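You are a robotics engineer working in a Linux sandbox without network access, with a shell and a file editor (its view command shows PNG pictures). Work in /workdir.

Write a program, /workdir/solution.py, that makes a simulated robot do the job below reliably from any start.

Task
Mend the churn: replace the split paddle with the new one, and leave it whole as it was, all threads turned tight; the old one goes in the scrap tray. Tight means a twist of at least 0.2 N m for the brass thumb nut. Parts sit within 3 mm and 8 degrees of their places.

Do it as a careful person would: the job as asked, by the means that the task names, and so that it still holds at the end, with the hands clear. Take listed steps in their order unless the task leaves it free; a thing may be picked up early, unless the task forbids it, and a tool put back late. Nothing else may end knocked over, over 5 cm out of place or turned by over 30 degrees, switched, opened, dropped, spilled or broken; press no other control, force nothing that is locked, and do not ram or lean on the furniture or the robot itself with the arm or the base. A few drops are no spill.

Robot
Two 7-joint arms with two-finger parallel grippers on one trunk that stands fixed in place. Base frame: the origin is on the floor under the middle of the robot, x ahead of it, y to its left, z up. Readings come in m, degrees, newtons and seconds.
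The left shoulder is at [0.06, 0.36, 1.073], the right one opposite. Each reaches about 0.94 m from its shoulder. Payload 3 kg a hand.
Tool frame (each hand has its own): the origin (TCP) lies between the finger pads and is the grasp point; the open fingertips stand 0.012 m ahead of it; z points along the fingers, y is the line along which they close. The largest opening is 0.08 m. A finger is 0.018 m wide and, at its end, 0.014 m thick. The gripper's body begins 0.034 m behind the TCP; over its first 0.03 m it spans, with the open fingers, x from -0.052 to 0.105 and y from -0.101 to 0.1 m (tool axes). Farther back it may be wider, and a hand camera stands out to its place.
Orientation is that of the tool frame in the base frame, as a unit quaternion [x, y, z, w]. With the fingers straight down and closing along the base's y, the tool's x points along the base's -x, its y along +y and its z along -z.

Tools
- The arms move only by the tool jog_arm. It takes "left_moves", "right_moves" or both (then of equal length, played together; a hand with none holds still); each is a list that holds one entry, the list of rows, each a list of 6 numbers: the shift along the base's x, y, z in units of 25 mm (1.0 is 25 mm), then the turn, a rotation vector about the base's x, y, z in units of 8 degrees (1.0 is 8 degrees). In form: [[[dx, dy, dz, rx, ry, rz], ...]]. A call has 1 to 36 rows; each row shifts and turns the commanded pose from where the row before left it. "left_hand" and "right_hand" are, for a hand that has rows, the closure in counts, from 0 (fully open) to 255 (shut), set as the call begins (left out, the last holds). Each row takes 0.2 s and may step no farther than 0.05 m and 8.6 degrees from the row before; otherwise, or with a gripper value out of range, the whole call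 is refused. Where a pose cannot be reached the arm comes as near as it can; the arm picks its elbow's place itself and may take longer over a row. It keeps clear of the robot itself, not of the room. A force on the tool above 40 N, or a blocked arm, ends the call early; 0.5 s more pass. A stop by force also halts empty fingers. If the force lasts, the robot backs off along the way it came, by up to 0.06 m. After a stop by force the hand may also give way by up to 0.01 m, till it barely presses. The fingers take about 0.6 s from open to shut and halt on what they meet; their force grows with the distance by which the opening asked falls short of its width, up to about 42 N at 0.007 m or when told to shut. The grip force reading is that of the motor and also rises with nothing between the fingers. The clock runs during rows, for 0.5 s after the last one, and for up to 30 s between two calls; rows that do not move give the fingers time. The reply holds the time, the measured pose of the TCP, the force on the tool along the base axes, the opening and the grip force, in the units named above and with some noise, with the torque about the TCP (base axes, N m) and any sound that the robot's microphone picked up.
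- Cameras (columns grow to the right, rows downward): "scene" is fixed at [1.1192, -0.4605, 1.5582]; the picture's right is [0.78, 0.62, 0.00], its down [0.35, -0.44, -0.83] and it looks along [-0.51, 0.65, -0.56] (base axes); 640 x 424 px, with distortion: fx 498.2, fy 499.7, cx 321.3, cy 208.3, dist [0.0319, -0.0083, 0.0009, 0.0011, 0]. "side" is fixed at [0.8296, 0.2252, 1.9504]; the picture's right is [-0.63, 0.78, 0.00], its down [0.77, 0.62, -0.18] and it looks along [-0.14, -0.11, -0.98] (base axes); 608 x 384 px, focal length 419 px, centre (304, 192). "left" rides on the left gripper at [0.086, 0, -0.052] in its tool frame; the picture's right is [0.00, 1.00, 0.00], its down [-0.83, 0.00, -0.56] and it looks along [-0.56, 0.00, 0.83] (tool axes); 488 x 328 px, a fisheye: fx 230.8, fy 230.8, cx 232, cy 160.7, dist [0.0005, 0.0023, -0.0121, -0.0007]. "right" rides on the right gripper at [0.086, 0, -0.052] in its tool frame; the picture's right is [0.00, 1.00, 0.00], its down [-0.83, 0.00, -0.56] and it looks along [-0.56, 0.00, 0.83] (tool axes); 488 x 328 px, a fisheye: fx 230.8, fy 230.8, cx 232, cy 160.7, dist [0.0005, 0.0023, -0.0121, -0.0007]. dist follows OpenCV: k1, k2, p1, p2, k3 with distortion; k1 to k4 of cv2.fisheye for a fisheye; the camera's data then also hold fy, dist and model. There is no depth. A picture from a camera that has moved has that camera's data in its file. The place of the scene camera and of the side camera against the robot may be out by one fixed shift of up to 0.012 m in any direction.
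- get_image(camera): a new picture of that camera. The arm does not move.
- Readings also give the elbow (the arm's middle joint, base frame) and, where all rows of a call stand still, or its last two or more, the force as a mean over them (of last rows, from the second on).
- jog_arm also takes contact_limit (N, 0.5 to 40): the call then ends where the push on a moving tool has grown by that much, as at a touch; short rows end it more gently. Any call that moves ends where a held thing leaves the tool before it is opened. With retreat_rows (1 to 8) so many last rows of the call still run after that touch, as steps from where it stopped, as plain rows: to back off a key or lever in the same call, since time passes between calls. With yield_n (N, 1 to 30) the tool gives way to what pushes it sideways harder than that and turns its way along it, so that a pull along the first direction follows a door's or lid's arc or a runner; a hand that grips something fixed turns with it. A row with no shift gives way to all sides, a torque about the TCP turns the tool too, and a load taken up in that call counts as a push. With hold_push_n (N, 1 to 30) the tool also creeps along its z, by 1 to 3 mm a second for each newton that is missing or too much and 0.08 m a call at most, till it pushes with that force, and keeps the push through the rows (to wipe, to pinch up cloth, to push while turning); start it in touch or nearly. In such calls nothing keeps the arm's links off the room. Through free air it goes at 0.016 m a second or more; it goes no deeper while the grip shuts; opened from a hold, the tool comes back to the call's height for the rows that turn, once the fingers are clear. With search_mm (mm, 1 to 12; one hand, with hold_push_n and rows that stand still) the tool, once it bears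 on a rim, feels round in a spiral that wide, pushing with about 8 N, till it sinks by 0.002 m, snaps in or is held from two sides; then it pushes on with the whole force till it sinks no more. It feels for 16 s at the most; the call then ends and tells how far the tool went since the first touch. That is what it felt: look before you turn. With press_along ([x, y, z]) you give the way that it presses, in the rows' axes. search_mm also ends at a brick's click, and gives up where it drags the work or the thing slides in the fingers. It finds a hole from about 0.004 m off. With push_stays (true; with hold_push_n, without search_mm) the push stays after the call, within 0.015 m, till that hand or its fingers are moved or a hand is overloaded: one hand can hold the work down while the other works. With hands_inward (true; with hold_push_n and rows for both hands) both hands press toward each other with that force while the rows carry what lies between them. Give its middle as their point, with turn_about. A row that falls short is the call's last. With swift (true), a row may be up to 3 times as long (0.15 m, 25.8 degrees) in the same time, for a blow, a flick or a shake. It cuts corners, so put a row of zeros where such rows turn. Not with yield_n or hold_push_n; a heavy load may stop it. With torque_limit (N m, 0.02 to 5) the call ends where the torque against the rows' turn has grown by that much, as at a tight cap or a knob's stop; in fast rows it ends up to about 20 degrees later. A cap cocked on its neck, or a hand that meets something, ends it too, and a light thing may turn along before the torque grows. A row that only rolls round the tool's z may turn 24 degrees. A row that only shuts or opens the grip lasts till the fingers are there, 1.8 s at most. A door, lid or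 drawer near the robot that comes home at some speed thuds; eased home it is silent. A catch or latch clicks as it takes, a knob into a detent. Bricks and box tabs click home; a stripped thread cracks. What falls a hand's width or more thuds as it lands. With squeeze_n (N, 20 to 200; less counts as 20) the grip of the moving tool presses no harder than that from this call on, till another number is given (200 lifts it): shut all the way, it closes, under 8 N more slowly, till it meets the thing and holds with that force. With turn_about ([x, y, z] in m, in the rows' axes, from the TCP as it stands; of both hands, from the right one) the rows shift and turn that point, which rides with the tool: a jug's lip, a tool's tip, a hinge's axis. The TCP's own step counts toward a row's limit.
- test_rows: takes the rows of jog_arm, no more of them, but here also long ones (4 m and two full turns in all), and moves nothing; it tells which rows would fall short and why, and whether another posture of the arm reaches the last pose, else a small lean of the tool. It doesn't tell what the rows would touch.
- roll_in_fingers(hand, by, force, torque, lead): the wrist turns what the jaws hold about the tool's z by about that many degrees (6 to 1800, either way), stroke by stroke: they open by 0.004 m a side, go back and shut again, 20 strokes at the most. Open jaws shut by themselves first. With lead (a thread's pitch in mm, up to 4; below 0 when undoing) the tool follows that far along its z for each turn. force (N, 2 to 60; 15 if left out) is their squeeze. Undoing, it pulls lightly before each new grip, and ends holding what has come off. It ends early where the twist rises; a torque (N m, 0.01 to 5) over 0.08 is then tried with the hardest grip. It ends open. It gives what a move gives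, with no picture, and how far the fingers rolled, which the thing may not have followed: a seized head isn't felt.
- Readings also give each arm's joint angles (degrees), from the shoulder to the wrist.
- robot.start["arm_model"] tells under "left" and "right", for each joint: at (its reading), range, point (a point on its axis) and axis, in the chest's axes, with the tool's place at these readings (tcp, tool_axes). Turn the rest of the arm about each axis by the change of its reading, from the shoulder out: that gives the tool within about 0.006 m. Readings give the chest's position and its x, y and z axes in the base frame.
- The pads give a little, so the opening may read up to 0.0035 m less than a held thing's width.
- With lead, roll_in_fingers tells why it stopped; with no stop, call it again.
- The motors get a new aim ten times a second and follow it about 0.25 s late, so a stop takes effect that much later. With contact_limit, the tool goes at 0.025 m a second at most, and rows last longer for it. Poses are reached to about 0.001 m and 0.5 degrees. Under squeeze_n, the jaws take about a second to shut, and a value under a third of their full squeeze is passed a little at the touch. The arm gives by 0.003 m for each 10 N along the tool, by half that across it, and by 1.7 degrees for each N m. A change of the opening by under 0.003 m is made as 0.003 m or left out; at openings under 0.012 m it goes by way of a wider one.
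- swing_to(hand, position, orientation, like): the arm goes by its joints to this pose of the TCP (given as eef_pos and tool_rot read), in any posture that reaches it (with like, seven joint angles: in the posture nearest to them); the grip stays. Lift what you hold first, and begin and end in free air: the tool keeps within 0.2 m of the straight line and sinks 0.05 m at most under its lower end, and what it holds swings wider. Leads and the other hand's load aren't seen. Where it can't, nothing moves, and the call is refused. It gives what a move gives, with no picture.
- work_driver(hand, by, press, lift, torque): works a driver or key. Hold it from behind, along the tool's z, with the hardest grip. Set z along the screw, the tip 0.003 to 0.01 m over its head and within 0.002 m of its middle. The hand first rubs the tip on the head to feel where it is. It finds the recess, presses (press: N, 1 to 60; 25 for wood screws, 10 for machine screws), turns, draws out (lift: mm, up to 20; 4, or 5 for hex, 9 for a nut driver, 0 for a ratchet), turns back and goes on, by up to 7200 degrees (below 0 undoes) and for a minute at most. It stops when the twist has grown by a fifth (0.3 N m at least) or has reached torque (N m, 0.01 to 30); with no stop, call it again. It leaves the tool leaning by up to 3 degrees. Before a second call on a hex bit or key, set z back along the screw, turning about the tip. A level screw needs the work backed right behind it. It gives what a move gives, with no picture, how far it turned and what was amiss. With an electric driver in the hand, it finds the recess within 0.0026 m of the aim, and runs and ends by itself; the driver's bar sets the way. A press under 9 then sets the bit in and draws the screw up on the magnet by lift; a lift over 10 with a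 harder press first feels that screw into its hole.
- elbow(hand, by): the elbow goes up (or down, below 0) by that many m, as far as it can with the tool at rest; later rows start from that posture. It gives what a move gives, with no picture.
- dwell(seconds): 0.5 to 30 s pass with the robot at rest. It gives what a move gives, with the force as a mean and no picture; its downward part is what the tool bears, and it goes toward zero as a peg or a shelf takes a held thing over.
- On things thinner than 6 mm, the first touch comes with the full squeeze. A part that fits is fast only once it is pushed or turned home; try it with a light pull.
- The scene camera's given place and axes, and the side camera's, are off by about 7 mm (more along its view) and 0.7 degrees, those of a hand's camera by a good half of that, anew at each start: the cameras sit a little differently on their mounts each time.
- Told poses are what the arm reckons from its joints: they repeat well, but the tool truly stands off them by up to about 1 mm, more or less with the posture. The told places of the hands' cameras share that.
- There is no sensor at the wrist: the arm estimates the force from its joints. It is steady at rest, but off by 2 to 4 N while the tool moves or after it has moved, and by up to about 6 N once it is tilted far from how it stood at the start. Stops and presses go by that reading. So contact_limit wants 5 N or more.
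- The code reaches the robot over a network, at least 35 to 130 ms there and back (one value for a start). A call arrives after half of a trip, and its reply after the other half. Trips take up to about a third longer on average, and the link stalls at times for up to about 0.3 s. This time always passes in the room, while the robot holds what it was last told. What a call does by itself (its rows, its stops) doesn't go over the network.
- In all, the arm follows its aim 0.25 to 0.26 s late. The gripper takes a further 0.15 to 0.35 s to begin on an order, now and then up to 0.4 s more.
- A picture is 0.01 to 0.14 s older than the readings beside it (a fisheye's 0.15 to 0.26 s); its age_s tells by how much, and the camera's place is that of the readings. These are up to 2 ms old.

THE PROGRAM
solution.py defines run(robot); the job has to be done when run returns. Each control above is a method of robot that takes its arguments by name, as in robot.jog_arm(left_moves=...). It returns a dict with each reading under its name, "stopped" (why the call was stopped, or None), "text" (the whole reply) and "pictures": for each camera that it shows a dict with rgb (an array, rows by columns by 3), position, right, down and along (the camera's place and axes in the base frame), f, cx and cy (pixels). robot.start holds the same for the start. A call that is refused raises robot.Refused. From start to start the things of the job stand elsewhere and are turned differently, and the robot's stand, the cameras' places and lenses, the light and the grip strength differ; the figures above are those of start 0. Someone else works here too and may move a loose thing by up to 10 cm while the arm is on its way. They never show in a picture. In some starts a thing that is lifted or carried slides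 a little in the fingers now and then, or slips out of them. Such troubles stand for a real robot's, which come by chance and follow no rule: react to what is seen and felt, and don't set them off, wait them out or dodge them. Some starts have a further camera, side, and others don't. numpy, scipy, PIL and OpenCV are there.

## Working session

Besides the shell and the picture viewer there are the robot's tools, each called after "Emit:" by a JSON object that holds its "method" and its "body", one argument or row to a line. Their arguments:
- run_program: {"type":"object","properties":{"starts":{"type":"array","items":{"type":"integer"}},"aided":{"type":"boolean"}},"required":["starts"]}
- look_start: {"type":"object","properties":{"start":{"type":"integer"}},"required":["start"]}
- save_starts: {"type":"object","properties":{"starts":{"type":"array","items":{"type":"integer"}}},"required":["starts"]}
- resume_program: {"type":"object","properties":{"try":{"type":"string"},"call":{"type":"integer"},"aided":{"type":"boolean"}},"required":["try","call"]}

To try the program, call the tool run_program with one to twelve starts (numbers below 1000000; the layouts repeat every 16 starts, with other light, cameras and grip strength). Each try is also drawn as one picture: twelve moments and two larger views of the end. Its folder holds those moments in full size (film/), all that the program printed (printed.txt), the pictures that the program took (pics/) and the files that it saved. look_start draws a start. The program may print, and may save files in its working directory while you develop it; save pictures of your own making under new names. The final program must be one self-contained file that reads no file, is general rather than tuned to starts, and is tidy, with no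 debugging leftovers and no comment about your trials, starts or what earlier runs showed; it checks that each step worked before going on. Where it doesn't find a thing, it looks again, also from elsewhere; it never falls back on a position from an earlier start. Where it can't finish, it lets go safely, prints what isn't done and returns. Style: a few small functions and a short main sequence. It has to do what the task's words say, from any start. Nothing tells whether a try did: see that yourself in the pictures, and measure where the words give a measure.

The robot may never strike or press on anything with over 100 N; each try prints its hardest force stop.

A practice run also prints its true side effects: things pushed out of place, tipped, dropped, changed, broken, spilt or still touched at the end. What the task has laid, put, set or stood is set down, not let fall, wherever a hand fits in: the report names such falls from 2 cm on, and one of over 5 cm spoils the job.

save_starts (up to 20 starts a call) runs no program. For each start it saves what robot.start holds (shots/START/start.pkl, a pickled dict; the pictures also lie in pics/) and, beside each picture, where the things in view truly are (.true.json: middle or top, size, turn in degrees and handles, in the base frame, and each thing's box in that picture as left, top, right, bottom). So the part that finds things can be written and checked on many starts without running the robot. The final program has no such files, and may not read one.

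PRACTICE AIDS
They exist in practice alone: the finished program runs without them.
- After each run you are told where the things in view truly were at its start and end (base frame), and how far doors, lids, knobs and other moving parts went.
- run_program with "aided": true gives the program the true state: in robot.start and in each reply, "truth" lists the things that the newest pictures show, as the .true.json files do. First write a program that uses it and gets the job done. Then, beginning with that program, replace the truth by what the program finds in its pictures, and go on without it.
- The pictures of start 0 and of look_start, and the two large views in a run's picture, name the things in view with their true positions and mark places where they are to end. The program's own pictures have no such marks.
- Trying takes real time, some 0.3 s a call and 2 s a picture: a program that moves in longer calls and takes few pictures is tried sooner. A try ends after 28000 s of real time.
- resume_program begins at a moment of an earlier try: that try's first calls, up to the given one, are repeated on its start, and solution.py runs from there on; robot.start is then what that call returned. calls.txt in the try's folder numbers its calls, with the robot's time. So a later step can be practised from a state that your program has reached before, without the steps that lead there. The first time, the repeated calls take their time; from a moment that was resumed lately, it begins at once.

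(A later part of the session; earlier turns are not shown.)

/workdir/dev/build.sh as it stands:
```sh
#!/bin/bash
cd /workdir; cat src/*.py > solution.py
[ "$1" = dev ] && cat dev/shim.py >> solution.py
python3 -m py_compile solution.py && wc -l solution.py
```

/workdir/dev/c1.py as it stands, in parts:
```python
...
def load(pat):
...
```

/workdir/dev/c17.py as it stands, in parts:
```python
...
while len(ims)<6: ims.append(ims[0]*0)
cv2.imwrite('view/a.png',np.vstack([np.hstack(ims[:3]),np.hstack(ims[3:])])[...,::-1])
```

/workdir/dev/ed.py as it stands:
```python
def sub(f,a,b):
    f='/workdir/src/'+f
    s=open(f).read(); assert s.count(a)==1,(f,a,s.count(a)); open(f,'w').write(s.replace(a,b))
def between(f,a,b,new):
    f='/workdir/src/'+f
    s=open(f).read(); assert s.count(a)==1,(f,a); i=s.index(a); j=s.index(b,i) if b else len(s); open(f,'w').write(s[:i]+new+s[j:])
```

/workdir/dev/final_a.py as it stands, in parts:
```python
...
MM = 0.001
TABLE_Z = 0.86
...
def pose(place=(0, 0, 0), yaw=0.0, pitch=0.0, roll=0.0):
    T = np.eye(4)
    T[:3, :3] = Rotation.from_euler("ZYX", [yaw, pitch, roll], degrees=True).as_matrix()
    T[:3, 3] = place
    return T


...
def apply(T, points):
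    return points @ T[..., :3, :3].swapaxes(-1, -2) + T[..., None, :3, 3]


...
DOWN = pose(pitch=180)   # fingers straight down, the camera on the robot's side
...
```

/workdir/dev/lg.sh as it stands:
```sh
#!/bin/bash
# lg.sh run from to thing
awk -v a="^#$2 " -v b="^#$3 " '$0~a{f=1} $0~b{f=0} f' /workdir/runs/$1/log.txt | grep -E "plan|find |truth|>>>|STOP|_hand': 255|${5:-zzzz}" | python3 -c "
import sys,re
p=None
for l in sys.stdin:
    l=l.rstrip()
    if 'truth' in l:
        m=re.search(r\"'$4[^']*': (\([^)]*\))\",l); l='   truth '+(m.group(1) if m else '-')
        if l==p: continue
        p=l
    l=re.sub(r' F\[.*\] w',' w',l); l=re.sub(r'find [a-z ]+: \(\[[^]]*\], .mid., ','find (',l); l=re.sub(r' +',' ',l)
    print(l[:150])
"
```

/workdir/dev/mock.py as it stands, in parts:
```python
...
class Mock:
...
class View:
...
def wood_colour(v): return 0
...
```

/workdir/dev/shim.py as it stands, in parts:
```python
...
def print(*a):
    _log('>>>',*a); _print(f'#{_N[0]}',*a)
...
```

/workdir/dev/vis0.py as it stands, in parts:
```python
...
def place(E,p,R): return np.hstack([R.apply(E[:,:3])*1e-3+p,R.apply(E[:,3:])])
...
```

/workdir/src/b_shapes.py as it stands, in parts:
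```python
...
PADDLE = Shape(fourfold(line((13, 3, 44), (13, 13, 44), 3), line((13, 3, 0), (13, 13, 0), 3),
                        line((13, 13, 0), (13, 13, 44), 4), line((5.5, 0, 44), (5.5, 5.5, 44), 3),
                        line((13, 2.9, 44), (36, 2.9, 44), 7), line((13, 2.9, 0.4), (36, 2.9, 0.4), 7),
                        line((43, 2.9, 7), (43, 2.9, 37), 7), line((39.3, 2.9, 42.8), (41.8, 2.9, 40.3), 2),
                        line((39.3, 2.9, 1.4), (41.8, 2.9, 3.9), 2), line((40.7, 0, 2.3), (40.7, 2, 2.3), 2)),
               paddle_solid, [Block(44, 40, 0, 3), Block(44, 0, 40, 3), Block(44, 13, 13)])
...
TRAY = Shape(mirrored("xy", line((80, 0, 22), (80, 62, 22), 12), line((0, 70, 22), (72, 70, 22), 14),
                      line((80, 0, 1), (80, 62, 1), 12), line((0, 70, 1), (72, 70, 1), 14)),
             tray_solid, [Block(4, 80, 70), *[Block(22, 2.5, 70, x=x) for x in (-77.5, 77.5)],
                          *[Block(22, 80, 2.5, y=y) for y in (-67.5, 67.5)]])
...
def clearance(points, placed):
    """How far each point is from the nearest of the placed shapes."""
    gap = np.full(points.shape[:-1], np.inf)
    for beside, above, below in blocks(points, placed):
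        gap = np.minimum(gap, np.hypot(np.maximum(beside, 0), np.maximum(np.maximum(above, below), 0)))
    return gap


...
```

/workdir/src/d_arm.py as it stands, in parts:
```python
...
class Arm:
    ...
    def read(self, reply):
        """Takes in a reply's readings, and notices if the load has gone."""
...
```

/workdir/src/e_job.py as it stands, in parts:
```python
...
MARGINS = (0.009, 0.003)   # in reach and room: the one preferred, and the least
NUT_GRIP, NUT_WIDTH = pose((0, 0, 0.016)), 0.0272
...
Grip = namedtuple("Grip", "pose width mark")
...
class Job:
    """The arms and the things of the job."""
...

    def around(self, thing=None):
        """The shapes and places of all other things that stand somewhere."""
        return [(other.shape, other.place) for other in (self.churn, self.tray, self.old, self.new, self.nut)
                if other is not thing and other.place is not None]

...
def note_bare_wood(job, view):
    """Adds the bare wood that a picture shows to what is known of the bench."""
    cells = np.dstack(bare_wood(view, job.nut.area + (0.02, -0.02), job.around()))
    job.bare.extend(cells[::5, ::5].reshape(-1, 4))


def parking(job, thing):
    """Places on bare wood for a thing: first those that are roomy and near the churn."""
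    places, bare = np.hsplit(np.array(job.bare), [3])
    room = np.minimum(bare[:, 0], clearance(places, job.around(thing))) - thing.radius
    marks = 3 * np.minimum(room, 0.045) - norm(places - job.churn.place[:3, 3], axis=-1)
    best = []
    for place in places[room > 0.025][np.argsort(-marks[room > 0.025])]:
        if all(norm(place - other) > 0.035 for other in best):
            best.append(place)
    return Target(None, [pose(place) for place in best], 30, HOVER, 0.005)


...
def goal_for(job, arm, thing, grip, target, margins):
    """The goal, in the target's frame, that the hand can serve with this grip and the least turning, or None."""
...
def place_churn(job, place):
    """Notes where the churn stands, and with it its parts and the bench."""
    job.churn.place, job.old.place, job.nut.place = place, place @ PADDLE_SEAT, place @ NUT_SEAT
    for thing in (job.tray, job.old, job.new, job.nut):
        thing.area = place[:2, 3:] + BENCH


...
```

```bash
cd /workdir; cat src/b_shapes.py src/c_vision.py
```

```text
# ---------------------------------------------------------------- shapes (in mm)

# edges: rows of a point and its edge's direction; solid: a test for inside; bulk: the blocks to keep clear of.
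Shape = namedtuple("Shape", "edges solid bulk", defaults=[()])
# A rectangle with these half sides, widened by the rounding and hollow up to the bore.
Block = namedtuple("Block", "top length width rounding x y bottom bore", defaults=[0] * 7)


def line(a, b, count):
    a, b = np.array(a, float), np.array(b, float)
    share = np.linspace(0.1, 0.9, count)[:, None]
    return np.hstack([a + (b - a) * share, np.tile((b - a) / norm(b - a), (count, 1))])


def ring(radius, z, count):
    angle = np.arange(count) * 2 * np.pi / count
    c, s, level = np.cos(angle), np.sin(angle), np.zeros(count)
    return np.c_[radius * c, radius * s, level + z, -s, c, level]


def mirrored(axes, *edges):
    """The edges with their mirror images across each of the named axes."""
    edges = np.vstack(edges)
    for axis in axes:
        edges = np.vstack([edges, edges * np.tile([-1 if name == axis else 1 for name in "xyz"], 2)])
    return edges


def fourfold(*edges):
    """The edges with their images in all four quarters round the z axis."""
    edges = mirrored("xy", *edges)
    return np.vstack([edges, edges[:, [1, 0, 2, 4, 3, 5]]])


def paddle_solid(x, y, z):
    near, far = np.minimum(abs(x), abs(y)), np.maximum(abs(x), abs(y))
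    corner = np.hypot(np.maximum(far - 35, 0), np.maximum(abs(z - 22) - 14, 0))
    return (far > 5.8) & ((far < 12.6) & (abs(z - 22) < 21.6) | (near < 2.5) & (corner < 7.2))


def nut_solid(x, y, z):
    radius = np.hypot(x, y)
    return (abs(z - 9) < 8.75) & (radius > 4.3) & (radius < np.interp(z, (5.5, 6.3, 17.2, 18), (9.7, 13.7, 13.7, 12.7)))


def churn_solid(x, y, z):
    handle = (x > 66) & (x < 106) & (np.hypot(y - 56, z - 45) < 7)
    x, y, radius = abs(x), abs(y), np.hypot(x, y)
    lid = (radius < 51.8) & (z > 72.3) & (z < np.where(radius > 49.3, 85.7, 75))
    clamps = (x < 12) & (y > 46.6) & (y < 62.8) & (abs(z - 87) < 1.3)
    posts = (x < 35) & (y > 35) & (y < 62) & (z < 72)
    return handle | lid | clamps | posts | (np.maximum(x, y) < 4.5) & (z < 160)


def tray_solid(x, y, z):
    return (abs(x) < 79) & (abs(y) < 69) & (z < np.where((abs(x) > 75) | (abs(y) > 65), 21, 3))


def hand_shape(opening):
    """The dark finger pads, and all of the hand that the camera cannot see past."""
    gap = opening / MM / 2

    def solid(x, y, z):
        out, flare = abs(y) - gap, np.clip(-8 - z, 0, 14)
        fingers = (abs(x) < 10) & (z < 10.5) & (z > -36) & (out > 0.7 * flare - 0.5) & (out < 15.5 + flare)
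        return fingers | (abs(x) < 22) & (z < -33) & (z > -100)

    return Shape(mirrored("y", line((9.4, gap + 1, 8.2), (9.4, gap + 9.4, 8.2), 8),
                          line((9.4, gap + 9.4, -5), (9.4, gap + 9.4, 8.2), 12),
                          line((-7.6, gap + 1, -7.05), (-7.6, gap + 8.15, -7.05), 7),
                          line((-7.6, gap + 8.15, -7.05), (9.4, gap + 8.15, -7.05), 10)), solid)


PADDLE = Shape(fourfold(line((13, 3, 44), (13, 13, 44), 3), line((13, 3, 0), (13, 13, 0), 3),
                        line((13, 13, 0), (13, 13, 44), 4), line((5.5, 0, 44), (5.5, 5.5, 44), 3),
                        line((13, 2.9, 44), (36, 2.9, 44), 7), line((13, 2.9, 0.4), (36, 2.9, 0.4), 7),
                        line((43, 2.9, 7), (43, 2.9, 37), 7), line((39.3, 2.9, 42.8), (41.8, 2.9, 40.3), 2),
                        line((39.3, 2.9, 1.4), (41.8, 2.9, 3.9), 2), line((40.7, 0, 2.3), (40.7, 2, 2.3), 2)),
               paddle_solid, [Block(44, 40, 0, 3), Block(44, 0, 40, 3), Block(44, 13, 13)])
NUT = Shape(np.vstack([ring(13, 18, 40), ring(14, 17.2, 40), ring(4, 18, 28), ring(14, 6.3, 40), ring(10, 0, 28),
                       ring(4, 0, 28)]), nut_solid, [Block(18, rounding=14)])
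CRANK = np.vstack([line((64, 48.5, 45), (107, 48.5, 45), 12), line((64, 63.5, 45), (107, 63.5, 45), 12),
                   line((107, 50, 45), (107, 62, 45), 4), line((63, 5, 48), (63, 47, 48), 10)])
CHURN = Shape(np.vstack([ring(52.2, 86, 64), ring(49, 86, 64), ring(52.2, 72, 64), CRANK, mirrored(
    "xy", line((12.3, 46.2, 88.7), (12.3, 63.2, 88.7), 5), line((0, 63.2, 88.7), (12.3, 63.2, 88.7), 3),
    line((0, 46.2, 88.7), (12.3, 46.2, 88.7), 3), line((50.3, 0, 10), (50.3, 75.1, 10), 12),
    line((0, 75.1, 10), (50.3, 75.1, 10), 8))]), churn_solid,
    [Block(10, 50, 75), Block(72, 35, 62),                                                  # foot and posts
     Block(72, rounding=53, bottom=70), Block(86, rounding=53, bottom=70, bore=49.3),       # lid
     Block(89, 13, 9.5, y=55.5), Block(89, 13, 9.5, y=-55.5),                               # clamps
     Block(80, rounding=10), Block(160, rounding=6),                                        # spindle
     Block(52, 0, 30, 7, 60, 28, bottom=36), Block(54, 18, 0, 9, 84, 56, bottom=36)])       # crank
TRAY = Shape(mirrored("xy", line((80, 0, 22), (80, 62, 22), 12), line((0, 70, 22), (72, 70, 22), 14),
                      line((80, 0, 1), (80, 62, 1), 12), line((0, 70, 1), (72, 70, 1), 14)),
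             tray_solid, [Block(4, 80, 70), *[Block(22, 2.5, 70, x=x) for x in (-77.5, 77.5)],
                          *[Block(22, 80, 2.5, y=y) for y in (-67.5, 67.5)]])

PADDLE_SEAT = pose((0, 0, 0.104))   # in the churn's frame
NUT_SEAT = pose((0, 0, 0.148))
THREAD_START = pose((0, 0, 0.1555))   # where the nut rests before it is turned
PITCH = 1.25 * MM


def joined(*parts):
    """One shape from pairs of a shape and its pose; the poses only shift upward."""
    lifts = [(shape, T[2, 3] / MM) for shape, T in parts]
    return Shape(np.vstack([shape.edges + [0, 0, lift, 0, 0, 0] for shape, lift in lifts]),
                 lambda x, y, z: np.any([shape.solid(x, y, z - lift) for shape, lift in lifts], axis=0))


WHOLE_CHURN = joined((CHURN, pose()), (PADDLE, PADDLE_SEAT), (NUT, NUT_SEAT))


def blocks(points, placed):
    """For each block of the placed shapes: how far the points lie beside, above and below it."""
    for shape, T in placed:
        x, y, z = np.moveaxis(apply(inv(T), points) / MM, -1, 0)
        for block in shape.bulk:
            off = np.hypot(np.maximum(abs(x - block.x) - block.length, 0),
                           np.maximum(abs(y - block.y) - block.width, 0))
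            yield np.maximum(off - block.rounding, block.bore - off) * MM, (z - block.top) * MM, (block.bottom - z) * MM


def clearance(points, placed):
    """How far each point is from the nearest of the placed shapes."""
    gap = np.full(points.shape[:-1], np.inf)
    for beside, above, below in blocks(points, placed):
        gap = np.minimum(gap, np.hypot(np.maximum(beside, 0), np.maximum(np.maximum(above, below), 0)))
    return gap


def ground(places, placed):
    """How high over these places of the bench a fallen thing would lie; the churn's lid is the highest floor."""
    level = np.zeros(places.shape[:-1])
    for beside, above, _ in blocks(places, placed):
        level = np.where((beside <= 0) & (-above < 0.078), np.maximum(level, -above), level)
    return level


def standing(shape, T):
    """The shape turned as in T, with its middle over the origin and its lowest point at height 0."""
    points = apply(T, shape.edges[:, :3] * MM)
    return pose(-np.r_[apply(T, middle(shape))[0, :2], points[:, 2].min()]) @ T


def middle(shape):
    """The middle of a shape in its own frame, as one row of metres."""
    return np.array([[0, 0, shape.edges[:, 2].max() / 2 * MM]])


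# ---------------------------------------------------------------- seeing

MOUNT = pose((0.086, 0, -0.0523), pitch=-34.25) @ pose(yaw=90)   # a hand camera in its tool's frame
SIGHT_STEPS = np.r_[0.8, 1.6, 3:130:2.5][:, None] * MM   # from a point toward the camera
CELL = 0.004                                             # of the bench's top view
HAND_STEPS = np.r_[55:120:5][:, None] * MM               # from the camera toward a point
GLARE = 235                                              # a green value above which a colour is washed out
SURE = 0.54                                              # the share of a thing's edges that has to show


class View:
    """A hand camera's picture, with the pose and the opening of its hand and the bench's colour in that camera."""

    def __init__(self, picture, tool, opening, mount, wood):
        self.lens, self.tool, self.hand, self.mount, self.wood = picture, tool, hand_shape(opening), mount, wood
        self.image = cv2.GaussianBlur(picture["rgb"].astype(np.float32), (0, 0), 0.6)
        self.edge_maps = {}

    @property
    def camera(self):
        return self.tool @ self.mount

    def pixels(self, points):
        """Where points that are given in the camera's frame show in the picture."""
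        x, y, z = np.moveaxis(points, -1, 0)
        off = np.hypot(x, y) + 1e-9
        angle = np.minimum(np.arctan2(off, z), 1.3)
        scale = angle * np.polyval(np.r_[self.lens["dist"][::-1], 1], angle * angle) / off
        return np.stack([self.lens["cx"] + self.lens["f"] * x * scale,
                         self.lens["cy"] + self.lens["fy"] * y * scale], -1)

    def shows(self, pixels):
        """Which pixels lie within the picture and the lens's circle."""
        u, v = np.moveaxis(pixels, -1, 0)
        rows, columns = self.image.shape[:2]
        return ((u > 2) & (u < columns - 3) & (v > 2) & (v < rows - 3)
                & (np.hypot(u - self.lens["cx"], v - self.lens["cy"]) < 1.02 * self.lens["f"]))

    def sample(self, pixels):
        return cv2.remap(self.image, pixels.astype(np.float32), None, cv2.INTER_CUBIC,
                         borderMode=cv2.BORDER_REPLICATE)

    def outline(self, edges, in_camera):
        """Each edge point's pixel and the edge's normal there."""
        at = self.pixels(apply(in_camera, edges[:, :3] * MM))
        along = self.pixels(apply(in_camera, (edges[:, :3] + 0.1 * edges[:, 3:]) * MM)) - at
        return at, along[..., ::-1] * [-1, 1] / (norm(along, axis=-1, keepdims=True) + 1e-9)

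    def in_sight(self, points, others=()):
        """Which points show in the picture, hidden neither by the hand nor by the placed shapes."""
        eye = self.camera[:3, 3]
        length = norm(points - eye, axis=-1)[..., None, None]
        way = (points - eye)[..., None, :] / length
        seen = self.shows(self.pixels(apply(inv(self.camera), points)))
        for shape, T, steps in [(self.hand, self.tool, np.minimum(HAND_STEPS, length)),
                                *[(shape, T, np.maximum(length - SIGHT_STEPS, 0.02)) for shape, T in others]]:
            seen &= ~shape.solid(*np.moveaxis(apply(inv(T), eye + way * steps) / MM, -1, 0)).any(axis=-1)
        return seen

    def visible(self, shape, T, others=(), stride=1):
        """Those edge points of a placed shape that the camera sees."""
        edges = shape.edges[::stride]
        if shape is self.hand:
            return edges
        return edges[self.in_sight(apply(T, edges[:, :3] * MM), [(shape, T), *others])]

    def edge_map(self, blur):
        """How clear an edge lies near each pixel, for twelve directions of its normal."""
        if 0 not in self.edge_maps:
            level = np.log(self.image + 25)
            gx, gy = (cv2.Sobel(level, -1, *order, scale=1 / 8) for order in ((1, 0), (0, 1)))
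            xx, xy, yy = (gx * gx).sum(2), (gx * gy).sum(2), (gy * gy).sum(2)
            slopes = [np.sqrt(np.abs(np.cos(a) ** 2 * xx + np.sin(2 * a) * xy + np.sin(a) ** 2 * yy))
                      for a in np.arange(12, dtype=np.float32) * np.float32(np.pi / 12)]
            clear = [np.maximum(slopes[i] - 1.7 * slopes[i - 6], 0) for i in range(12)]
            self.edge_maps[0] = np.array([c / (c + 0.04) for c in clear])
        if blur not in self.edge_maps:
            self.edge_maps[blur] = np.array([cv2.GaussianBlur(m, (0, 0), blur) for m in self.edge_maps[0]])
        return self.edge_maps[blur]

    def blur(self, T, size):
        """The blur of the edge map that goes with a size (mm) at this pose."""
        return float(np.clip(round(size * MM * self.lens["f"] / norm((T - self.camera)[:3, 3])), 0.7, 4))

    def rate(self, edges, poses, blur):
        """How well the edge points lie on the picture's edges, for each of many poses."""
        at, normal = self.outline(edges, inv(self.camera) @ poses)
        seen = self.shows(at)
        u, v = np.moveaxis(np.rint(at * seen[..., None]).astype(int), -1, 0)
        way = np.rint(np.arctan2(normal[..., 1], normal[..., 0]) * 12 / np.pi).astype(int) % 12
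        return (self.edge_map(blur)[way, v, u] * seen - 0.1).sum(-1) / np.sqrt(len(edges) + 10)

    def snap(self, edges, in_camera, reach):
        """The picture's edge within reach (pixels) of each edge point: its pixel, normal and weight."""
        at, normal = self.outline(edges, in_camera)
        offsets = np.arange(-reach - 1, reach + 1.1, 0.5)
        across = at[:, None] + normal[:, None] * offsets[:, None]
        profile = np.mean([self.sample(across + side * (normal[:, ::-1] * [-1, 1])[:, None])
                           for side in (-1, 0, 1)], axis=0)
        slope = norm(profile[:, 2:] - profile[:, :-2], axis=2)
        before, peak, after = slope[:, :-2], slope[:, 1:-1], slope[:, 2:]
        weight = np.where((peak > before) & (peak >= after) & (peak > 4), peak / (peak + 12), 0)
        exact = offsets[2:-2] + 0.25 * np.clip((before - after) / np.minimum(before - 2 * peak + after, -1e-6), -1, 1)
        best = np.arange(len(at)), (weight * np.exp(-1.4 * (exact / reach) ** 2)).argmax(axis=1)
        return at + normal * exact[best][:, None], normal, weight[best] * self.shows(at)

    def colour(self, points):
        """The log colour at rows of points, counted from the wood's colour."""
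        return np.log(np.maximum(self.sample(self.pixels(apply(inv(self.camera), points))), 0) + 8) - self.wood

    def bringing_out(self, cue):
        """The same view with the outline of one colour added, and all that is far from this colour blurred away."""
        view = copy(self)
        tint = np.clip(cue(np.log(self.image + 8) - self.wood) / 0.12, 0, 1).astype(np.float32)
        view.tint = cv2.GaussianBlur(cv2.morphologyEx(tint, cv2.MORPH_OPEN, np.ones((3, 3))), (0, 0), 0.8)
        near = cv2.GaussianBlur(cv2.dilate(view.tint, np.ones((7, 7))), (0, 0), 2)[..., None]
        softened = near * self.image + (1 - near) * cv2.GaussianBlur(self.image, (0, 0), 8)
        view.image = np.dstack([softened, 30 * view.tint])
        view.edge_maps = {}
        return view

    def silhouette(self, shape, T):
        """Points that face the camera over a shape and just around it, and which of them the shape covers."""
        size, centre = norm(shape.edges[:, :3] * MM - middle(shape), axis=1).max(), middle(shape)[0]
        sight = centre - (inv(T) @ self.camera)[:3, 3]
        card = np.dstack(np.mgrid[-1.3:1.3:29j, -1.3:1.3:29j]) @ np.linalg.svd([sight])[2][1:] * size
        depths = np.linspace(-1, 1, 36)[:, None] * size / norm(sight)
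        rays = centre + card[:, :, None] + (sight + card)[:, :, None] * depths
        covered = shape.solid(*np.moveaxis(rays / MM, -1, 0)).any(axis=-1)
        near = cv2.dilate(covered.astype(np.uint8), np.ones((5, 5))) > 0
        return apply(T, centre + card[near]), covered[near]

    def overlap(self, shape, T, shifts, others=()):
        """How well a shape's silhouette agrees with the colour that was brought out, for each shift of its pose."""
        points, covered = self.silhouette(shape, T)
        seen = self.in_sight(points, others) if others else np.ones(len(points), bool)
        moves = self.pixels(apply(inv(self.camera), apply(T, middle(shape)) + np.vstack([(0, 0, 0), shifts])))
        at = self.pixels(apply(inv(self.camera), points)) + (moves[1:] - moves[0])[:, None]
        u, v = np.moveaxis(np.rint(at * self.shows(at)[..., None]).astype(int), -1, 0)
        tint = self.tint[v, u] * self.shows(at) * seen
        bare = (1 - tint) * np.where(seen, 1, 0.5) * np.where(self.image[v, u, 1] > GLARE, 0.2, 1)
        return tint @ covered / (tint.sum(axis=1) + bare @ covered)

    def top_view(self, area, height, others, floors=()):
        """An area at a height over the bench or floors: each cell's place and colour, and whether it shows well."""
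        x, y = np.meshgrid(np.arange(*area[0], CELL), np.arange(*area[1], CELL), indexing="ij")
        places = np.dstack([x, y, np.full_like(x, TABLE_Z)])
        places[..., 2] += ground(places, floors) + height
        sight = self.camera[:3, 3] - places
        seen = self.in_sight(places) & (sight[..., 2] > 0.38 * norm(sight, axis=-1))
        near = clearance(places, others) < 0.15
        seen[near] &= self.in_sight(places[near], others)
        return places, self.colour(places), seen


def search(view, shape, guesses, span, others=(), pivot=pose()):
    """The best pose within span (mm and degrees, at the pivot) of any of the guesses, from coarse to fine."""
    dice, span = np.random.default_rng(0), np.array(span, float)
    for keep in (4, 2, 1):
        found = []
        for guess in guesses:
            edges = view.visible(shape, guess, others, stride=len(shape.edges) // 250 + 1)
            poses = guess @ pivot @ nudge(dice.uniform(-1, 1, (500, 6)) * span) @ inv(pivot)
            marks = view.rate(edges, poses, view.blur(guess, 0.07 * span[:3].max()))
            found.append((marks.max(), poses[marks.argmax()]))
        guesses = [T for _, T in sorted(found, key=lambda pair: -pair[0])[:keep]]
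        span = span * 0.33
    return guesses[0]


def adjust(sightings, in_camera, doubt):
    """Least squares on edges: the numbers x for which in_camera(x) lays each sighting on its picture.

    A sighting is a view with edge points; doubt is how far each number may plausibly be from zero.
    Also gives the share of the edge points that the pictures bear out.
    """
    doubt = np.array(doubt, float)
    free = np.flatnonzero(doubt)
    x = np.zeros(len(doubt))
    for reach in (4, 3, 2, 1.5, 1.5):
        snaps = [view.snap(edges, T, reach) for (view, edges), T in zip(sightings, in_camera(x))]
        target, normal, weight = (np.concatenate(part) for part in zip(*snaps))

        def misses(numbers):
            at = [view.pixels(apply(T, edges[:, :3] * MM)) for (view, edges), T in zip(sightings, in_camera(numbers))]
            return ((np.concatenate(at) - target) * normal).sum(axis=1)

        miss = misses(x)
        slope = np.stack([misses(x + 0.001 * step) - miss for step in np.diag(doubt)[free]], axis=1) / 0.001
        step = np.zeros(len(free))
        for _ in range(6):
            trust = weight / (1 + ((miss + slope @ step) / (0.3 * reach)) ** 2)
            step = -np.linalg.solve(slope.T @ (slope * trust[:, None]) + np.eye(len(free)),
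                                    slope.T @ (trust * miss) + x[free] / doubt[free])
        x[free] += step * doubt[free]
    return x, np.mean((weight > 0.35) & (abs(misses(x)) < 0.8))


def refine(view, shape, T, doubt, others=(), pivot=pose()):
    """A shape's exact pose near T, and the share of its edges that the picture bears out."""
    edges = view.visible(shape, T, others)
    if len(edges) < 45:
        return T, 0.0
    x, support = adjust([(view, edges)], lambda x: [inv(view.camera) @ T @ pivot @ nudge(x) @ inv(pivot)], doubt)
    return T @ pivot @ nudge(x) @ inv(pivot), support


def mount_from_fingers(view):
    """How the camera truly sits on the hand, from where the finger pads show."""
    starts = [view.tool @ nudge([x, y, z, 0, 0, 0]) for x in (-12, 0, 12) for y in (-12, 0, 12) for z in (-12, 0, 12)]
    seeming = search(view, view.hand, starts, (7, 7, 7, 0, 0, 0))
    rough = inv(seeming) @ view.camera
    x, support = adjust([(view, view.hand.edges)], lambda x: [inv(rough @ nudge(x))], (4, 4, 4, 0.3, 0.3, 0.3))
    return rough @ nudge(x), support


def wood_colour(view):
    """The log colour of the bench, of which the picture has to show much."""
    _, colour, seen = view.top_view(MID_BENCH, 0, ())
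    return view.wood + np.percentile(colour[seen], 60, axis=0)


# The colour cues take a log colour relative to the bench's wood.
def darkness(c):
    return np.clip(-c[..., 1] - 0.4, 0, 0.6) * (c[..., 2] - c[..., 0] < 0.7)


def weathered(c):
    return np.clip(-c[..., 1] - 0.42, 0, 0.25) * (abs(c[..., 2] - c[..., 0] - 0.18) < 0.18)


def orange(c):
    redder, yellower = c[..., 0] - c[..., 1], c[..., 1] - c[..., 2]
    return np.clip(redder + yellower - 0.15, 0, 0.4) * (redder > 0.06) * (redder < yellower + 0.16)


def brassy(c):
    return np.clip(c[..., 1] - c[..., 2] - np.maximum(c[..., 0] - c[..., 1], 0.15), 0, 0.5)


def blue(c):
    return np.clip(c[..., 2] - c[..., 0] - 0.2, 0, 0.5)


class Thing:
    """Something on the bench: how it looks, how it is held, and where it was last seen.

    The cue, height and radius describe its patch of colour. Yaws are the turns worth trying while it stands;
    once it has fallen it may also lie in one of the rests, or lean on something in one of the leans.
    """

    def __init__(self, name, shape, cue, height, radius, yaws, rests=(), leans=(), grips=(), seat=None):
        self.name, self.shape, self.grips, self.seat = name, shape, grips, seat
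        self.cue, self.height, self.radius = cue, height, radius
        self.stands = [pose(yaw=yaw) for yaw in yaws]
        self.rests, self.leans = ([standing(shape, T) for T in poses] for poses in (rests, leans))
        self.area, self.place, self.fallen = WORKSPACE, None, False
        self.refuted = []   # where it seemed to be, till a closer look showed otherwise


def likely_places(view, thing, others):
    """The places on the bench where the thing's colour stands out, the likeliest first."""
    places, colour, seen = view.top_view(thing.area, thing.height, others, others if thing.fallen else ())
    cue = (thing.cue(colour) * seen).astype(np.float32)
    patch, surround = (cv2.GaussianBlur(cue, (0, 0), width * thing.radius / CELL) for width in (0.5, 2))
    stride = int(thing.radius / 0.036) + 1
    places, cue = places[::stride, ::stride].reshape(-1, 3), (patch - surround)[::stride, ::stride].ravel()
    cue[clearance(places, others) < 0.007] = 0
    for T in thing.refuted:
        cue[norm(places[:, :2] - apply(T, middle(thing.shape))[0, :2], axis=1) < 1.5 * thing.radius] = 0
    return places[np.argsort(-cue)[:np.sum(cue > max(0.015, 0.2 * cue.max()))]] - (0, 0, thing.height)


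def marks_at(view, shape, stance, places):
    """How well a shape's edges fit in one stance at each of many places, and these poses."""
    poses = np.array([stance] * len(places))
    poses[:, :3, 3] += places
    edges = view.visible(shape, poses[0], (), len(shape.edges) // 320 + 1)
    return view.rate(edges, poses, view.blur(poses[0], 2.5)), poses


def shortlist(thing, fits, count):
    """The best few of the marked poses that differ from each other."""
    best = []
    for _, T in sorted(fits, key=lambda fit: -fit[0])[:3000]:
        if len(best) < count and not any(
                norm((T - other)[:3, 3]) < 0.4 * thing.radius and T[:3, 2] @ other[:3, 2] > 0.9 for other in best):
            best.append(T)
    return best


def find(view, thing, others):
    """The pose of a thing, where it was or anywhere else on the bench, and how well the picture bears it out."""
    return (find_fallen if thing.fallen else find_standing)(view, thing, others)


def inside(shape, T, edges):
    """The edge points of a placed shape, drawn a little toward its middle."""
    return apply(T, 0.75 * edges[None, :, :3] * MM + 0.25 * middle(shape))


def sunk(thing, T, others):
    """The share of a thing that would lie within other things."""
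    return np.mean(clearance(inside(thing.shape, T, thing.shape.edges), others) == 0)


def find_standing(view, thing, others):
    """As find, by its edges, for a thing that stands upright."""
    known = find_near(view, thing, thing.place, others) if thing.place is not None else (None, 0)
    if known[1] > SURE + 0.1:
        return known
    places, marked = likely_places(view, thing, others)[:1500], []
    for stance in thing.stands if len(places) else ():
        marked += zip(*marks_at(view, thing.shape, stance, places))
    fits = [find_near(view, thing, T, others) for T in shortlist(thing, marked, 4)]
    best, top_mark = (None, 0), 0
    for fit in [known] + [fit for fit in fits if sunk(thing, fit[0], others) < 0.1]:
        if fit[1] >= SURE:
            edges = view.visible(thing.shape, fit[0], others)
            mark = view.rate(edges, fit[0], 0) * (1.05 if fit is known else 1)
            if mark > top_mark and thing.cue(view.colour(inside(thing.shape, fit[0], edges))).mean() > 0.07:
                best, top_mark = fit, mark
    return best


def find_fallen(view, thing, others):
    """As find, by its silhouette and its edges, for a thing that may lie any way up."""
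    view, places, patches = view.bringing_out(thing.cue), likely_places(view, thing, others), []
    while len(places) and len(patches) < 4:
        near = norm(places - places[0], axis=1) < 1.2 * thing.radius
        patches, places = patches + [places[near]], places[~near]
    guesses = [(thing.place, 0)] if thing.place is not None else []
    for stances, count, doubt in ((thing.stands, 2, 0), (thing.rests, 3, 0.02), (thing.leans, 4, 0.1)):
        marked = []
        for patch, stance in product(patches, stances):
            overlaps = view.overlap(thing.shape, pose(patch[0]) @ stance, patch - patch[0])
            best = np.argsort(-overlaps)[:12]
            if overlaps.max() > 0.3:
                marks, poses = marks_at(view, thing.shape, stance, patch[best])
                marked += zip(overlaps[best] + 0.1 * marks, poses)
        guesses += [(T, doubt) for T in shortlist(thing, marked, count)]
    best, top_mark = (None, 0), 0.88
    for guess, doubt in guesses:
        T, support = find_near(view, thing, guess, others)
        overlap = view.overlap(thing.shape, T, [(0, 0, 0)], others)[0]
        mark = support + 0.5 * overlap - doubt
        if mark > top_mark and overlap > 0.3 and (guess is thing.place or sunk(thing, T, others) < 0.35):
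            best, top_mark = (T, max(support, SURE)), mark
    return best


def find_near(view, thing, guess, others):
    """As find, for a thing that lies close to the guess; a fallen one may lean on what it touches."""
    def fit(T, span, doubt):
        pivot = inv(T) @ pose(apply(T, middle(thing.shape))[0], heading(T))
        free = np.array([1, 1, 1, thing.shape is not NUT, 1, thing.shape is not NUT or abs(T[2, 2]) < 0.98])
        rough = search(view, thing.shape, [T] * 2, span * free, others, pivot)
        return refine(view, thing.shape, rough, doubt * free, others, pivot)

    resting = fit(guess, (12, 12, 1, 0, 0, 10), (3, 3, 1, 0, 0, 5))
    if not thing.fallen:
        return resting
    leaning, support = fit(resting[0], (5, 5, 6, 13, 13, 8), (3, 3, 3, 5, 5, 5))
    propped = clearance(apply(leaning, thing.shape.edges[:, :3] * MM), others).min() < 0.004
    return (leaning, support) if support > resting[1] + (0.06 if propped else 0.15) else resting


def find_in_hand(view, thing, grip):
    """As find, for a held thing, which may have slid or tipped between the pads."""
    def fit(T):
        for _ in range(2):
            T, support = refine(view, thing.shape, T, (2, 0.4, 2, 0.5, 3, 2), pivot=grip)
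        return T, support

    as_gripped = fit(view.tool @ inv(grip))
    if as_gripped[1] > 0.72:
        return as_gripped
    tipped = [view.tool @ nudge((0, 0, sag, 0, tip, 0)) @ inv(grip) for sag in (0, 12) for tip in range(-30, 31, 6)]
    slid = [fit(search(view, thing.shape, [T], (9, 0.5, 7, 0.5, 3, 6), pivot=grip)) for T in tipped]
    return max([as_gripped, *[(T, support - 0.03) for T, support in slid]], key=lambda found: found[1])


def bare_wood(view, area, others):
    """The places on the bench, and how much bare wood lies around each."""
    places, colour, seen = view.top_view(area, 0, others)
    colour = cv2.GaussianBlur(colour, (0, 0), 1)
    plain = (np.ptp(colour, axis=2) < 0.22) & (np.hypot(*np.gradient(colour[..., 1])) < 0.045)
    bare = cv2.distanceTransform(np.pad(seen & plain, 1).astype(np.uint8), cv2.DIST_L2, 5)
    return places, bare[1:-1, 1:-1] * CELL
```

```bash
cd /workdir; dev/lg.sh 033_start97 50 70 thumb | head -60; echo ------; grep -n "slipped" runs/032_start81/log.txt | head; ls runs/033_start97 runs/033_start97/film
```

```text
#50 t86.9 L jog_ n1 d[0.0,0.0,0.0,0.0,0.0,0.0] {'left_hand': 255} -> [729.1,150.4,1030.7,150.9,0.2,0.3] w0.0272 g32.8 q7 -180.9
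#52 t91.3 L jog_ n5 d[0.0,0.0,20.0,0.0,-0.0,0.0] {'contact_limit': 8} -> [730.1,150.9,1031.8,85.4,-0.2,0.2] w0.0269 g33.3 q7 100.0 STOP stopped in row
#57 t98.0 L jog_ n1 d[0.0,0.0,0.0,0.0,0.0,0.0] {'left_hand': 255} -> [730.0,150.1,1031.2,150.5,-0.2,0.1] w0.0274 g32.8 q7 -181.2
#61 t105.6 L jog_ n14 d[-24.1,-233.5,-125.9,-0.2,0.0,-25.1] {} -> [715.6,50.7,1055.8,74.0,-0.2,0.1] w0.0255 g0.1 q7 97.7 STOP stopped in row 5 (left h
>>> the thumb nut slipped out of the fingers; looking for it
 truth ([1.287, -0.975, 0.018], -103.0, 92)
 find thumb nut: None support 0.00 cpu 0.8
 truth ([0.982, -1.513, 0.009], -91.0, 0)
 find thumb nut: None support 0.00 cpu 1.5
 find thumb nut: None support 0.00 cpu 0.9
------
79:>>> the thumb nut slipped out of the fingers; looking for it
runs/033_start97:
calls.txt
film
film.png
log.pkl
log.txt
pics
printed.txt
solution.py

runs/033_start97/film:
00_0s.png
01_17s.png
02_35s.png
03_47s.png
04_58s.png
05_74s.png
06_85s.png
07_101s.png
08_116s.png
09_134s.png
10_163s.png
11_175s.png
```

```bash
cd /workdir; cat > dev/p10.py <<'EOF'
# parking choice from logged survey pictures
import sys,re,ast
exec(open('dev/mock.py').read().split('class View:')[0])
out={}
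for r in sorted(glob.glob('runs/029_*')+glob.glob('runs/03[023]_*'))[int(sys.argv[1])::2]:
    txt=open(r+'/log.txt').read(); L=pickle.load(open(r+'/log.pkl','rb'))
    pl=[ast.literal_eval(m) for m in re.findall(r'places (\{.*?\}) mount',txt)]
    P=lambda x: pose(np.array(x[:3])*MM,*x[3:])
    s=pl[1]; last=int(re.findall(r'#(\d+) ',txt.split('===== undo_nut')[0])[-1])
    V=View; View=lambda *a: None; job=Job(Mock(0)); View=V; place_churn(job,P(s['churn'])); job.tray.place=P(s['scrap tray']); job.new.place=P(s['new paddle'])
    e0=[e for e in L if e['n']==0 and e['side']=='left'][0]; mount=[f['mount'] for e in L if e['side']=='left' for f in e.get('finds',[])][0]
    wood=wood_colour(View(e0['pic'],e0['tool'],e0['w'],mount,0))
    for e in L:
        if e['n']<=last and e['side']=='left':
            note_bare_wood(job,View(e['pic'],e['tool'],e['w'],mount,wood))
    out[r]=dict(bare=job.bare,churn=job.churn.place,tray=job.tray.place,new=job.new.place)
pickle.dump(out,open('dev/p10_%s.pkl'%sys.argv[1],'wb'))
EOF
(python3 dev/p10.py 0 & python3 dev/p10.py 1; wait) 2>&1 | tail -5; ls -la dev/p10_*
```

```text
-rw-r--r-- 1 agent agent 3529802 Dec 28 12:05 dev/p10_0.pkl
-rw-r--r-- 1 agent agent 3715089 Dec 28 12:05 dev/p10_1.pkl
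```

```bash
cd /workdir; cat > dev/p11.py <<'EOF'
import sys
exec(open('dev/mock.py').read().split('class View:')[0])
D={}
for i in (0,1): D.update(pickle.load(open('dev/p10_%d.pkl'%i,'rb')))
tiles=[]; seenL=set()
for r in sorted(D,key=lambda r:(int(r.split('start')[1])%16,r)):
    d=D[r]; Lno=int(r.split('start')[1])%16
    V=View; View=lambda *a: None; job=Job(Mock(0)); View=V; place_churn(job,d['churn']); job.tray.place=d['tray']; job.new.place=d['new']; job.bare=d['bare']
    def info(p):
        route=np.linspace(job.churn.place[:3,3],p,30); route[:,2]=TABLE_Z+.01
        return '%4.0f %4.0f d%4.0f clear %3.0f'%(*((p-job.churn.place[:3,3])[:2]*1e3),norm((p-job.churn.place[:3,3])[:2]*1e3),clearance(route,[(TRAY,job.tray.place),(PADDLE,job.new.place)]).min()*1e3)
    tg=parking(job,job.nut)
    arm=job.arms['left']; job.nut.place=None
    g=goal_for(job,arm,job.nut,Grip(NUT_GRIP @ DOWN, NUT_WIDTH, 0),tg,MARGINS)
    print(r[5:].ljust(13),'L%2d'%Lno,info(tg.places[0][:3,3]),'|',info(g[:3,3]),len(tg.places))
    if Lno not in seenL:
        seenL.add(Lno)
        im=np.zeros((240,450,3),np.uint8); c=job.churn.place[:2,3]
        px=lambda p:(int(225-(p[1]-c[1])*500),int(170-(p[0]-c[0])*500))
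        for b in sorted(job.bare,key=lambda b:b[3]):
            v=int(min(b[3]/0.06,1)*255); cv2.circle(im,px(b),5,(v,v,v),-1)
        cv2.circle(im,px(c),28,(0,0,255),2); cv2.circle(im,px(d['new'][:2,3]),21,(0,140,255),2)
        cv2.polylines(im,[np.array([px(p) for p in apply(d['tray'],np.array([(80,70,0),(80,-70,0),(-80,-70,0),(-80,70,0)])*MM)])],True,(255,100,0),2)
        cv2.circle(im,px(g[:3,3]),7,(0,200,0),-1); cv2.putText(im,str(Lno),(5,20),0,0.7,(0,255,255),2)
        tiles.append(im)
tiles+=[tiles[0]*0]*(-len(tiles)%4)
cv2.imwrite('view/a.png',np.vstack([np.hstack(tiles[i:i+4]) for i in range(0,len(tiles),4)]))
EOF
python3 dev/p11.py
```

```text
030_start64   L 0  -20  170 d 171 clear  78 |  -20  170 d 171 clear  78 59
032_start80   L 0    0  170 d 170 clear  73 |    0  170 d 170 clear  73 60
030_start65   L 1  160  -50 d 168 clear  75 |  -20 -210 d 211 clear   1 74
032_start81   L 1  120 -170 d 208 clear  11 |  -20 -230 d 231 clear   0 64
033_start113  L 1  160 -130 d 206 clear  43 |  -20 -230 d 231 clear   2 59
033_start97   L 1  140 -170 d 220 clear  23 |  -20 -230 d 231 clear   0 59
030_start66   L 2  -20  150 d 151 clear  58 |  -20  150 d 151 clear  58 68
032_start82   L 2  -20  150 d 151 clear  55 |  -20  150 d 151 clear  55 71
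030_start67   L 3    0 -150 d 150 clear  94 |    0 -150 d 150 clear  94 71
033_start83   L 3    0 -150 d 150 clear  89 |    0 -150 d 150 clear  89 76
029_start20   L 4  -20 -150 d 151 clear 116 |  -20 -150 d 151 clear 116 76
030_start68   L 4  -20 -150 d 151 clear 118 |  -20 -150 d 151 clear 118 66
033_start84   L 4  -20 -150 d 151 clear 117 |  -20 -150 d 151 clear 117 64
029_start21   L 5  -20  150 d 151 clear  77 |  -20  150 d 151 clear  77 68
030_start69   L 5    0  150 d 150 clear  74 |    0  150 d 150 clear  74 71
033_start85   L 5  -20  150 d 151 clear  79 |  -20  150 d 151 clear  79 73
029_start38   L 6  -20 -150 d 151 clear 111 |  -20 -150 d 151 clear 111 45
030_start70   L 6   20 -150 d 151 clear  98 |   20 -150 d 151 clear  98 51
033_start86   L 6   20 -150 d 151 clear  96 |   20 -150 d 151 clear  96 52
030_start71   L 7  -20 -150 d 151 clear  74 |  -20  150 d 151 clear  57 55
033_start87   L 7  -20  150 d 151 clear  86 |  -20  150 d 151 clear  86 54
029_start24   L 8    0 -150 d 150 clear  97 |    0 -150 d 150 clear  97 83
032_start72   L 8  -20 -150 d 151 clear  96 |  -20 -150 d 151 clear  96 84
033_start88   L 8   40 -150 d 155 clear  81 |   40 -150 d 155 clear  81 82
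029_start57   L 9  -20 -150 d 151 clear 105 |  -20 -150 d 151 clear 105 77
032_start105  L 9    0 -150 d 150 clear 103 |    0 -150 d 150 clear 103 77
032_start73   L 9  -20 -150 d 151 clear 104 |  -20 -150 d 151 clear 104 75
033_start89   L 9  -20 -150 d 151 clear 103 |  -20 -150 d 151 clear 103 73
029_start26   L10  -20 -150 d 151 clear  80 |  -20  150 d 151 clear 102 62
029_start42   L10  -20 -150 d 151 clear  80 |   20 -150 d 151 clear  67 47
029_start58   L10    0  150 d 150 clear  82 |    0  150 d 150 clear  82 62
032_start74   L10  -20 -150 d 151 clear  80 |   20 -150 d 151 clear  66 55
033_start90   L10  -20 -150 d 151 clear  80 |   20 -150 d 151 clear  66 58
029_start43   L11  -20 -150 d 151 clear 137 |  -20 -150 d 151 clear 137 58
029_start59   L11  -20 -150 d 151 clear 136 |  -20 -150 d 151 clear 136 62
032_start75   L11  -20 -150 d 151 clear 142 |  -20 -150 d 151 clear 142 62
033_start91   L11  -20 -150 d 151 clear 137 |  -20 -150 d 151 clear 137 60
030_start60   L12    0  150 d 150 clear  80 |    0  150 d 150 clear  80 69
032_start76   L12  -20  150 d 151 clear  87 |  -20  150 d 151 clear  87 64
033_start92   L12  -20  150 d 151 clear  81 |  -20  150 d 151 clear  81 59
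030_start61   L13  -40 -130 d 136 clear  81 |  -40 -130 d 136 clear  81 76
032_start77   L13  -40 -130 d 136 clear  71 |  -40 -130 d 136 clear  71 70
029_start14   L14  -20 -150 d 151 clear  88 |  -20 -150 d 151 clear  88 69
029_start30   L14    0 -150 d 150 clear  93 |    0 -150 d 150 clear  93 70
030_start62   L14   20 -150 d 151 clear  99 |   20 -150 d 151 clear  99 61
032_start78   L14  -20 -150 d 151 clear  81 |  -20 -150 d 151 clear  81 65
030_start63   L15  -20 -150 d 151 clear 130 |  -20 -150 d 151 clear 130 62
032_start79   L15  -20 -150 d 151 clear 130 |  -20 -150 d 151 clear 130 59
```

View /workdir/view/a.png

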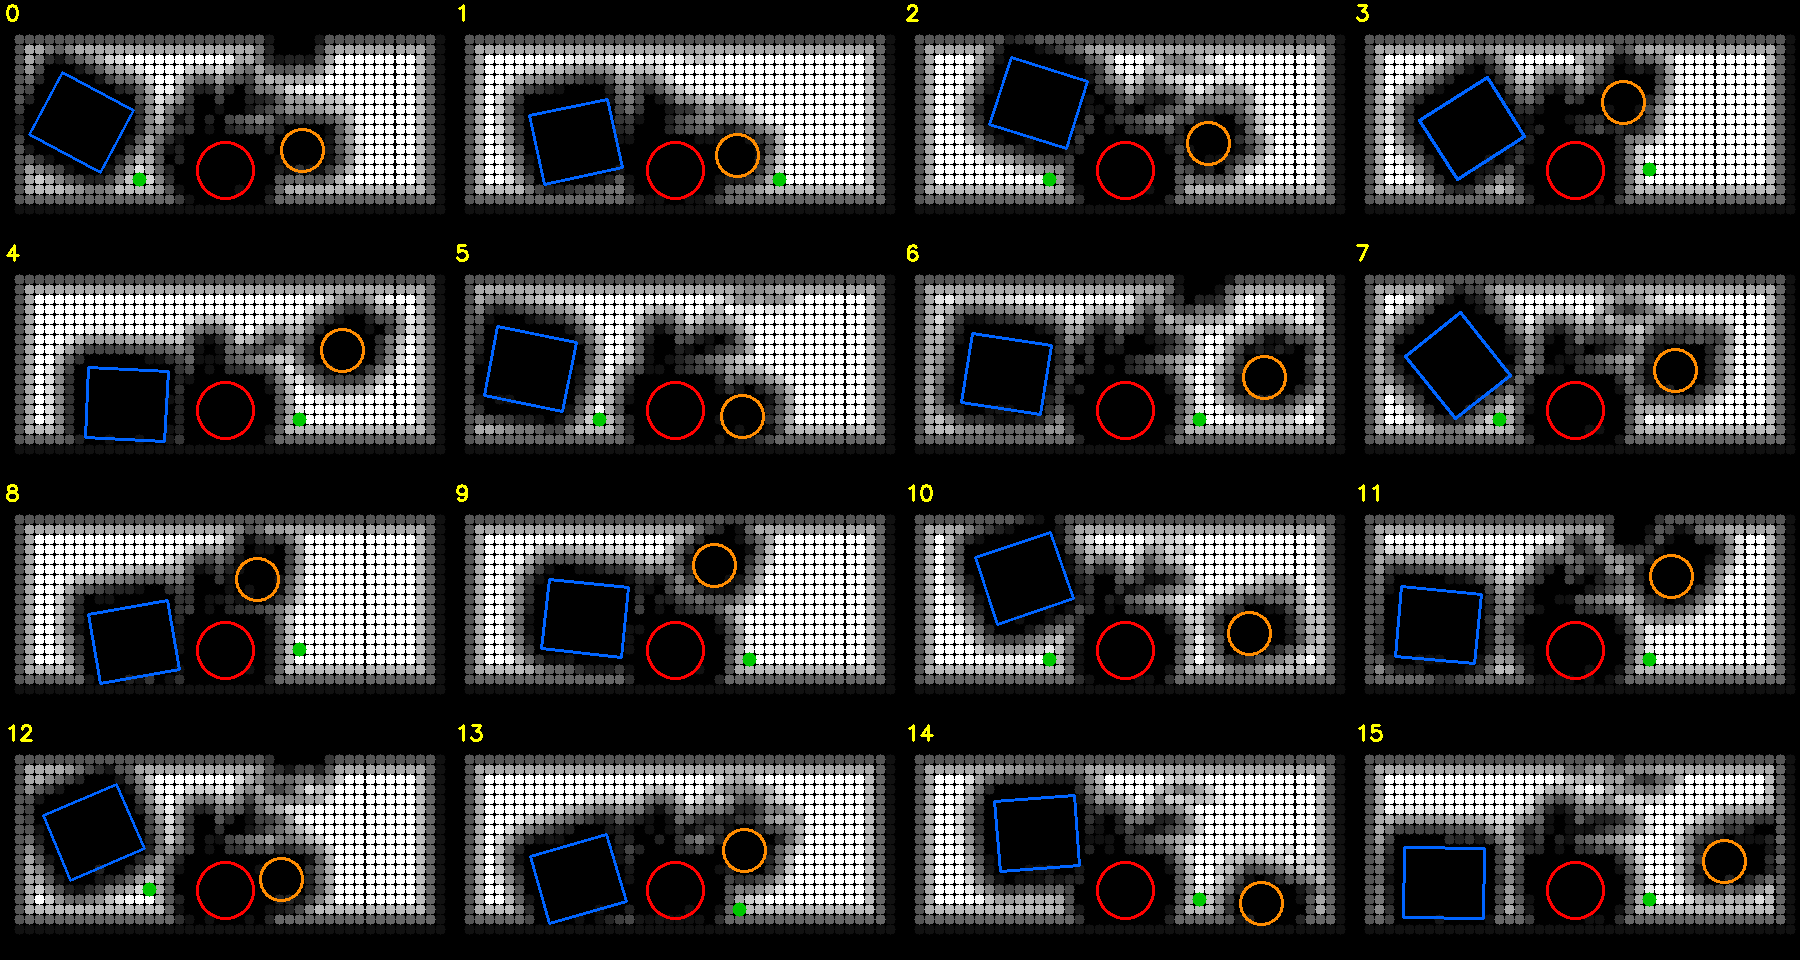

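```bash
cd /workdir; rm -rf dev/src_v4; cp -r src dev/src_v4; python3 - <<'EOF'
exec(open('/workdir/dev/ed.py').read())
f='src/e_job.py'
sub(f,'''    def around(self, thing=None):
        """The shapes and places of all other things that stand somewhere."""
        return [(other.shape, other.place) for other in (self.churn, self.tray, self.old, self.new, self.nut)
                if other is not thing and other.place is not None]''','''    def around(self, *things):
        """The shapes and places of all other things that stand somewhere."""
        return [(other.shape, other.place) for other in (self.churn, self.tray, self.old, self.new, self.nut)
                if other not in things and other.place is not None]''')
sub(f,'''    """Places on bare wood for a thing: first those that are roomy and near the churn."""
    places, bare = np.hsplit(np.array(job.bare), [3])
    room = np.minimum(bare[:, 0], clearance(places, job.around(thing))) - thing.radius
    marks = 3 * np.minimum(room, 0.045) - norm(places - job.churn.place[:3, 3], axis=-1)
''','''    """Places on bare wood for a thing: first those that are roomy, near the churn and not behind another thing."""
    (places, bare), churn = np.hsplit(np.array(job.bare), [3]), job.churn.place[:3, 3]
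    room = np.minimum(bare[:, 0], clearance(places, job.around(thing))) - thing.radius
    lane = clearance(np.linspace(churn, places, 16), job.around(thing, job.churn)).min(axis=0) - thing.radius
    marks = 3 * np.minimum(room, 0.045) + 4 * np.minimum(lane, 0.015) - norm(places - churn, axis=-1)
''')
EOF
dev/build.sh dev; python3 dev/p11.py | awk '{print}' | grep -E "L 1|L13|L 5|L12"
```

```text
1451 solution.py
030_start65   L 1  160  -50 d 168 clear  75 |  -20 -210 d 211 clear   1 74
032_start81   L 1  120 -170 d 208 clear  11 |  -20 -230 d 231 clear   0 64
033_start113  L 1  160 -130 d 206 clear  43 |  -20 -230 d 231 clear   2 59
033_start97   L 1  140 -170 d 220 clear  23 |  -20 -230 d 231 clear   0 59
029_start21   L 5  -20  150 d 151 clear  77 |  -20  150 d 151 clear  77 68
030_start69   L 5    0  150 d 150 clear  74 |    0  150 d 150 clear  74 71
033_start85   L 5  -20  150 d 151 clear  79 |  -20  150 d 151 clear  79 73
030_start60   L12    0  150 d 150 clear  80 |    0  150 d 150 clear  80 69
032_start76   L12  -20  150 d 151 clear  87 |  -20  150 d 151 clear  87 64
033_start92   L12  -20  150 d 151 clear  81 |  -20  150 d 151 clear  81 59
030_start61   L13  -40 -130 d 136 clear  81 |  -40 -130 d 136 clear  81 76
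032_start77   L13  -40 -130 d 136 clear  71 |  -40 -130 d 136 clear  71 70Traceback (most recent call last):
  File "<stdin>", line 3, in <module>
  File "<string>", line 3, in sub
FileNotFoundError: [Errno 2] No such file or directory: '/workdir/src/src/e_job.py'
```

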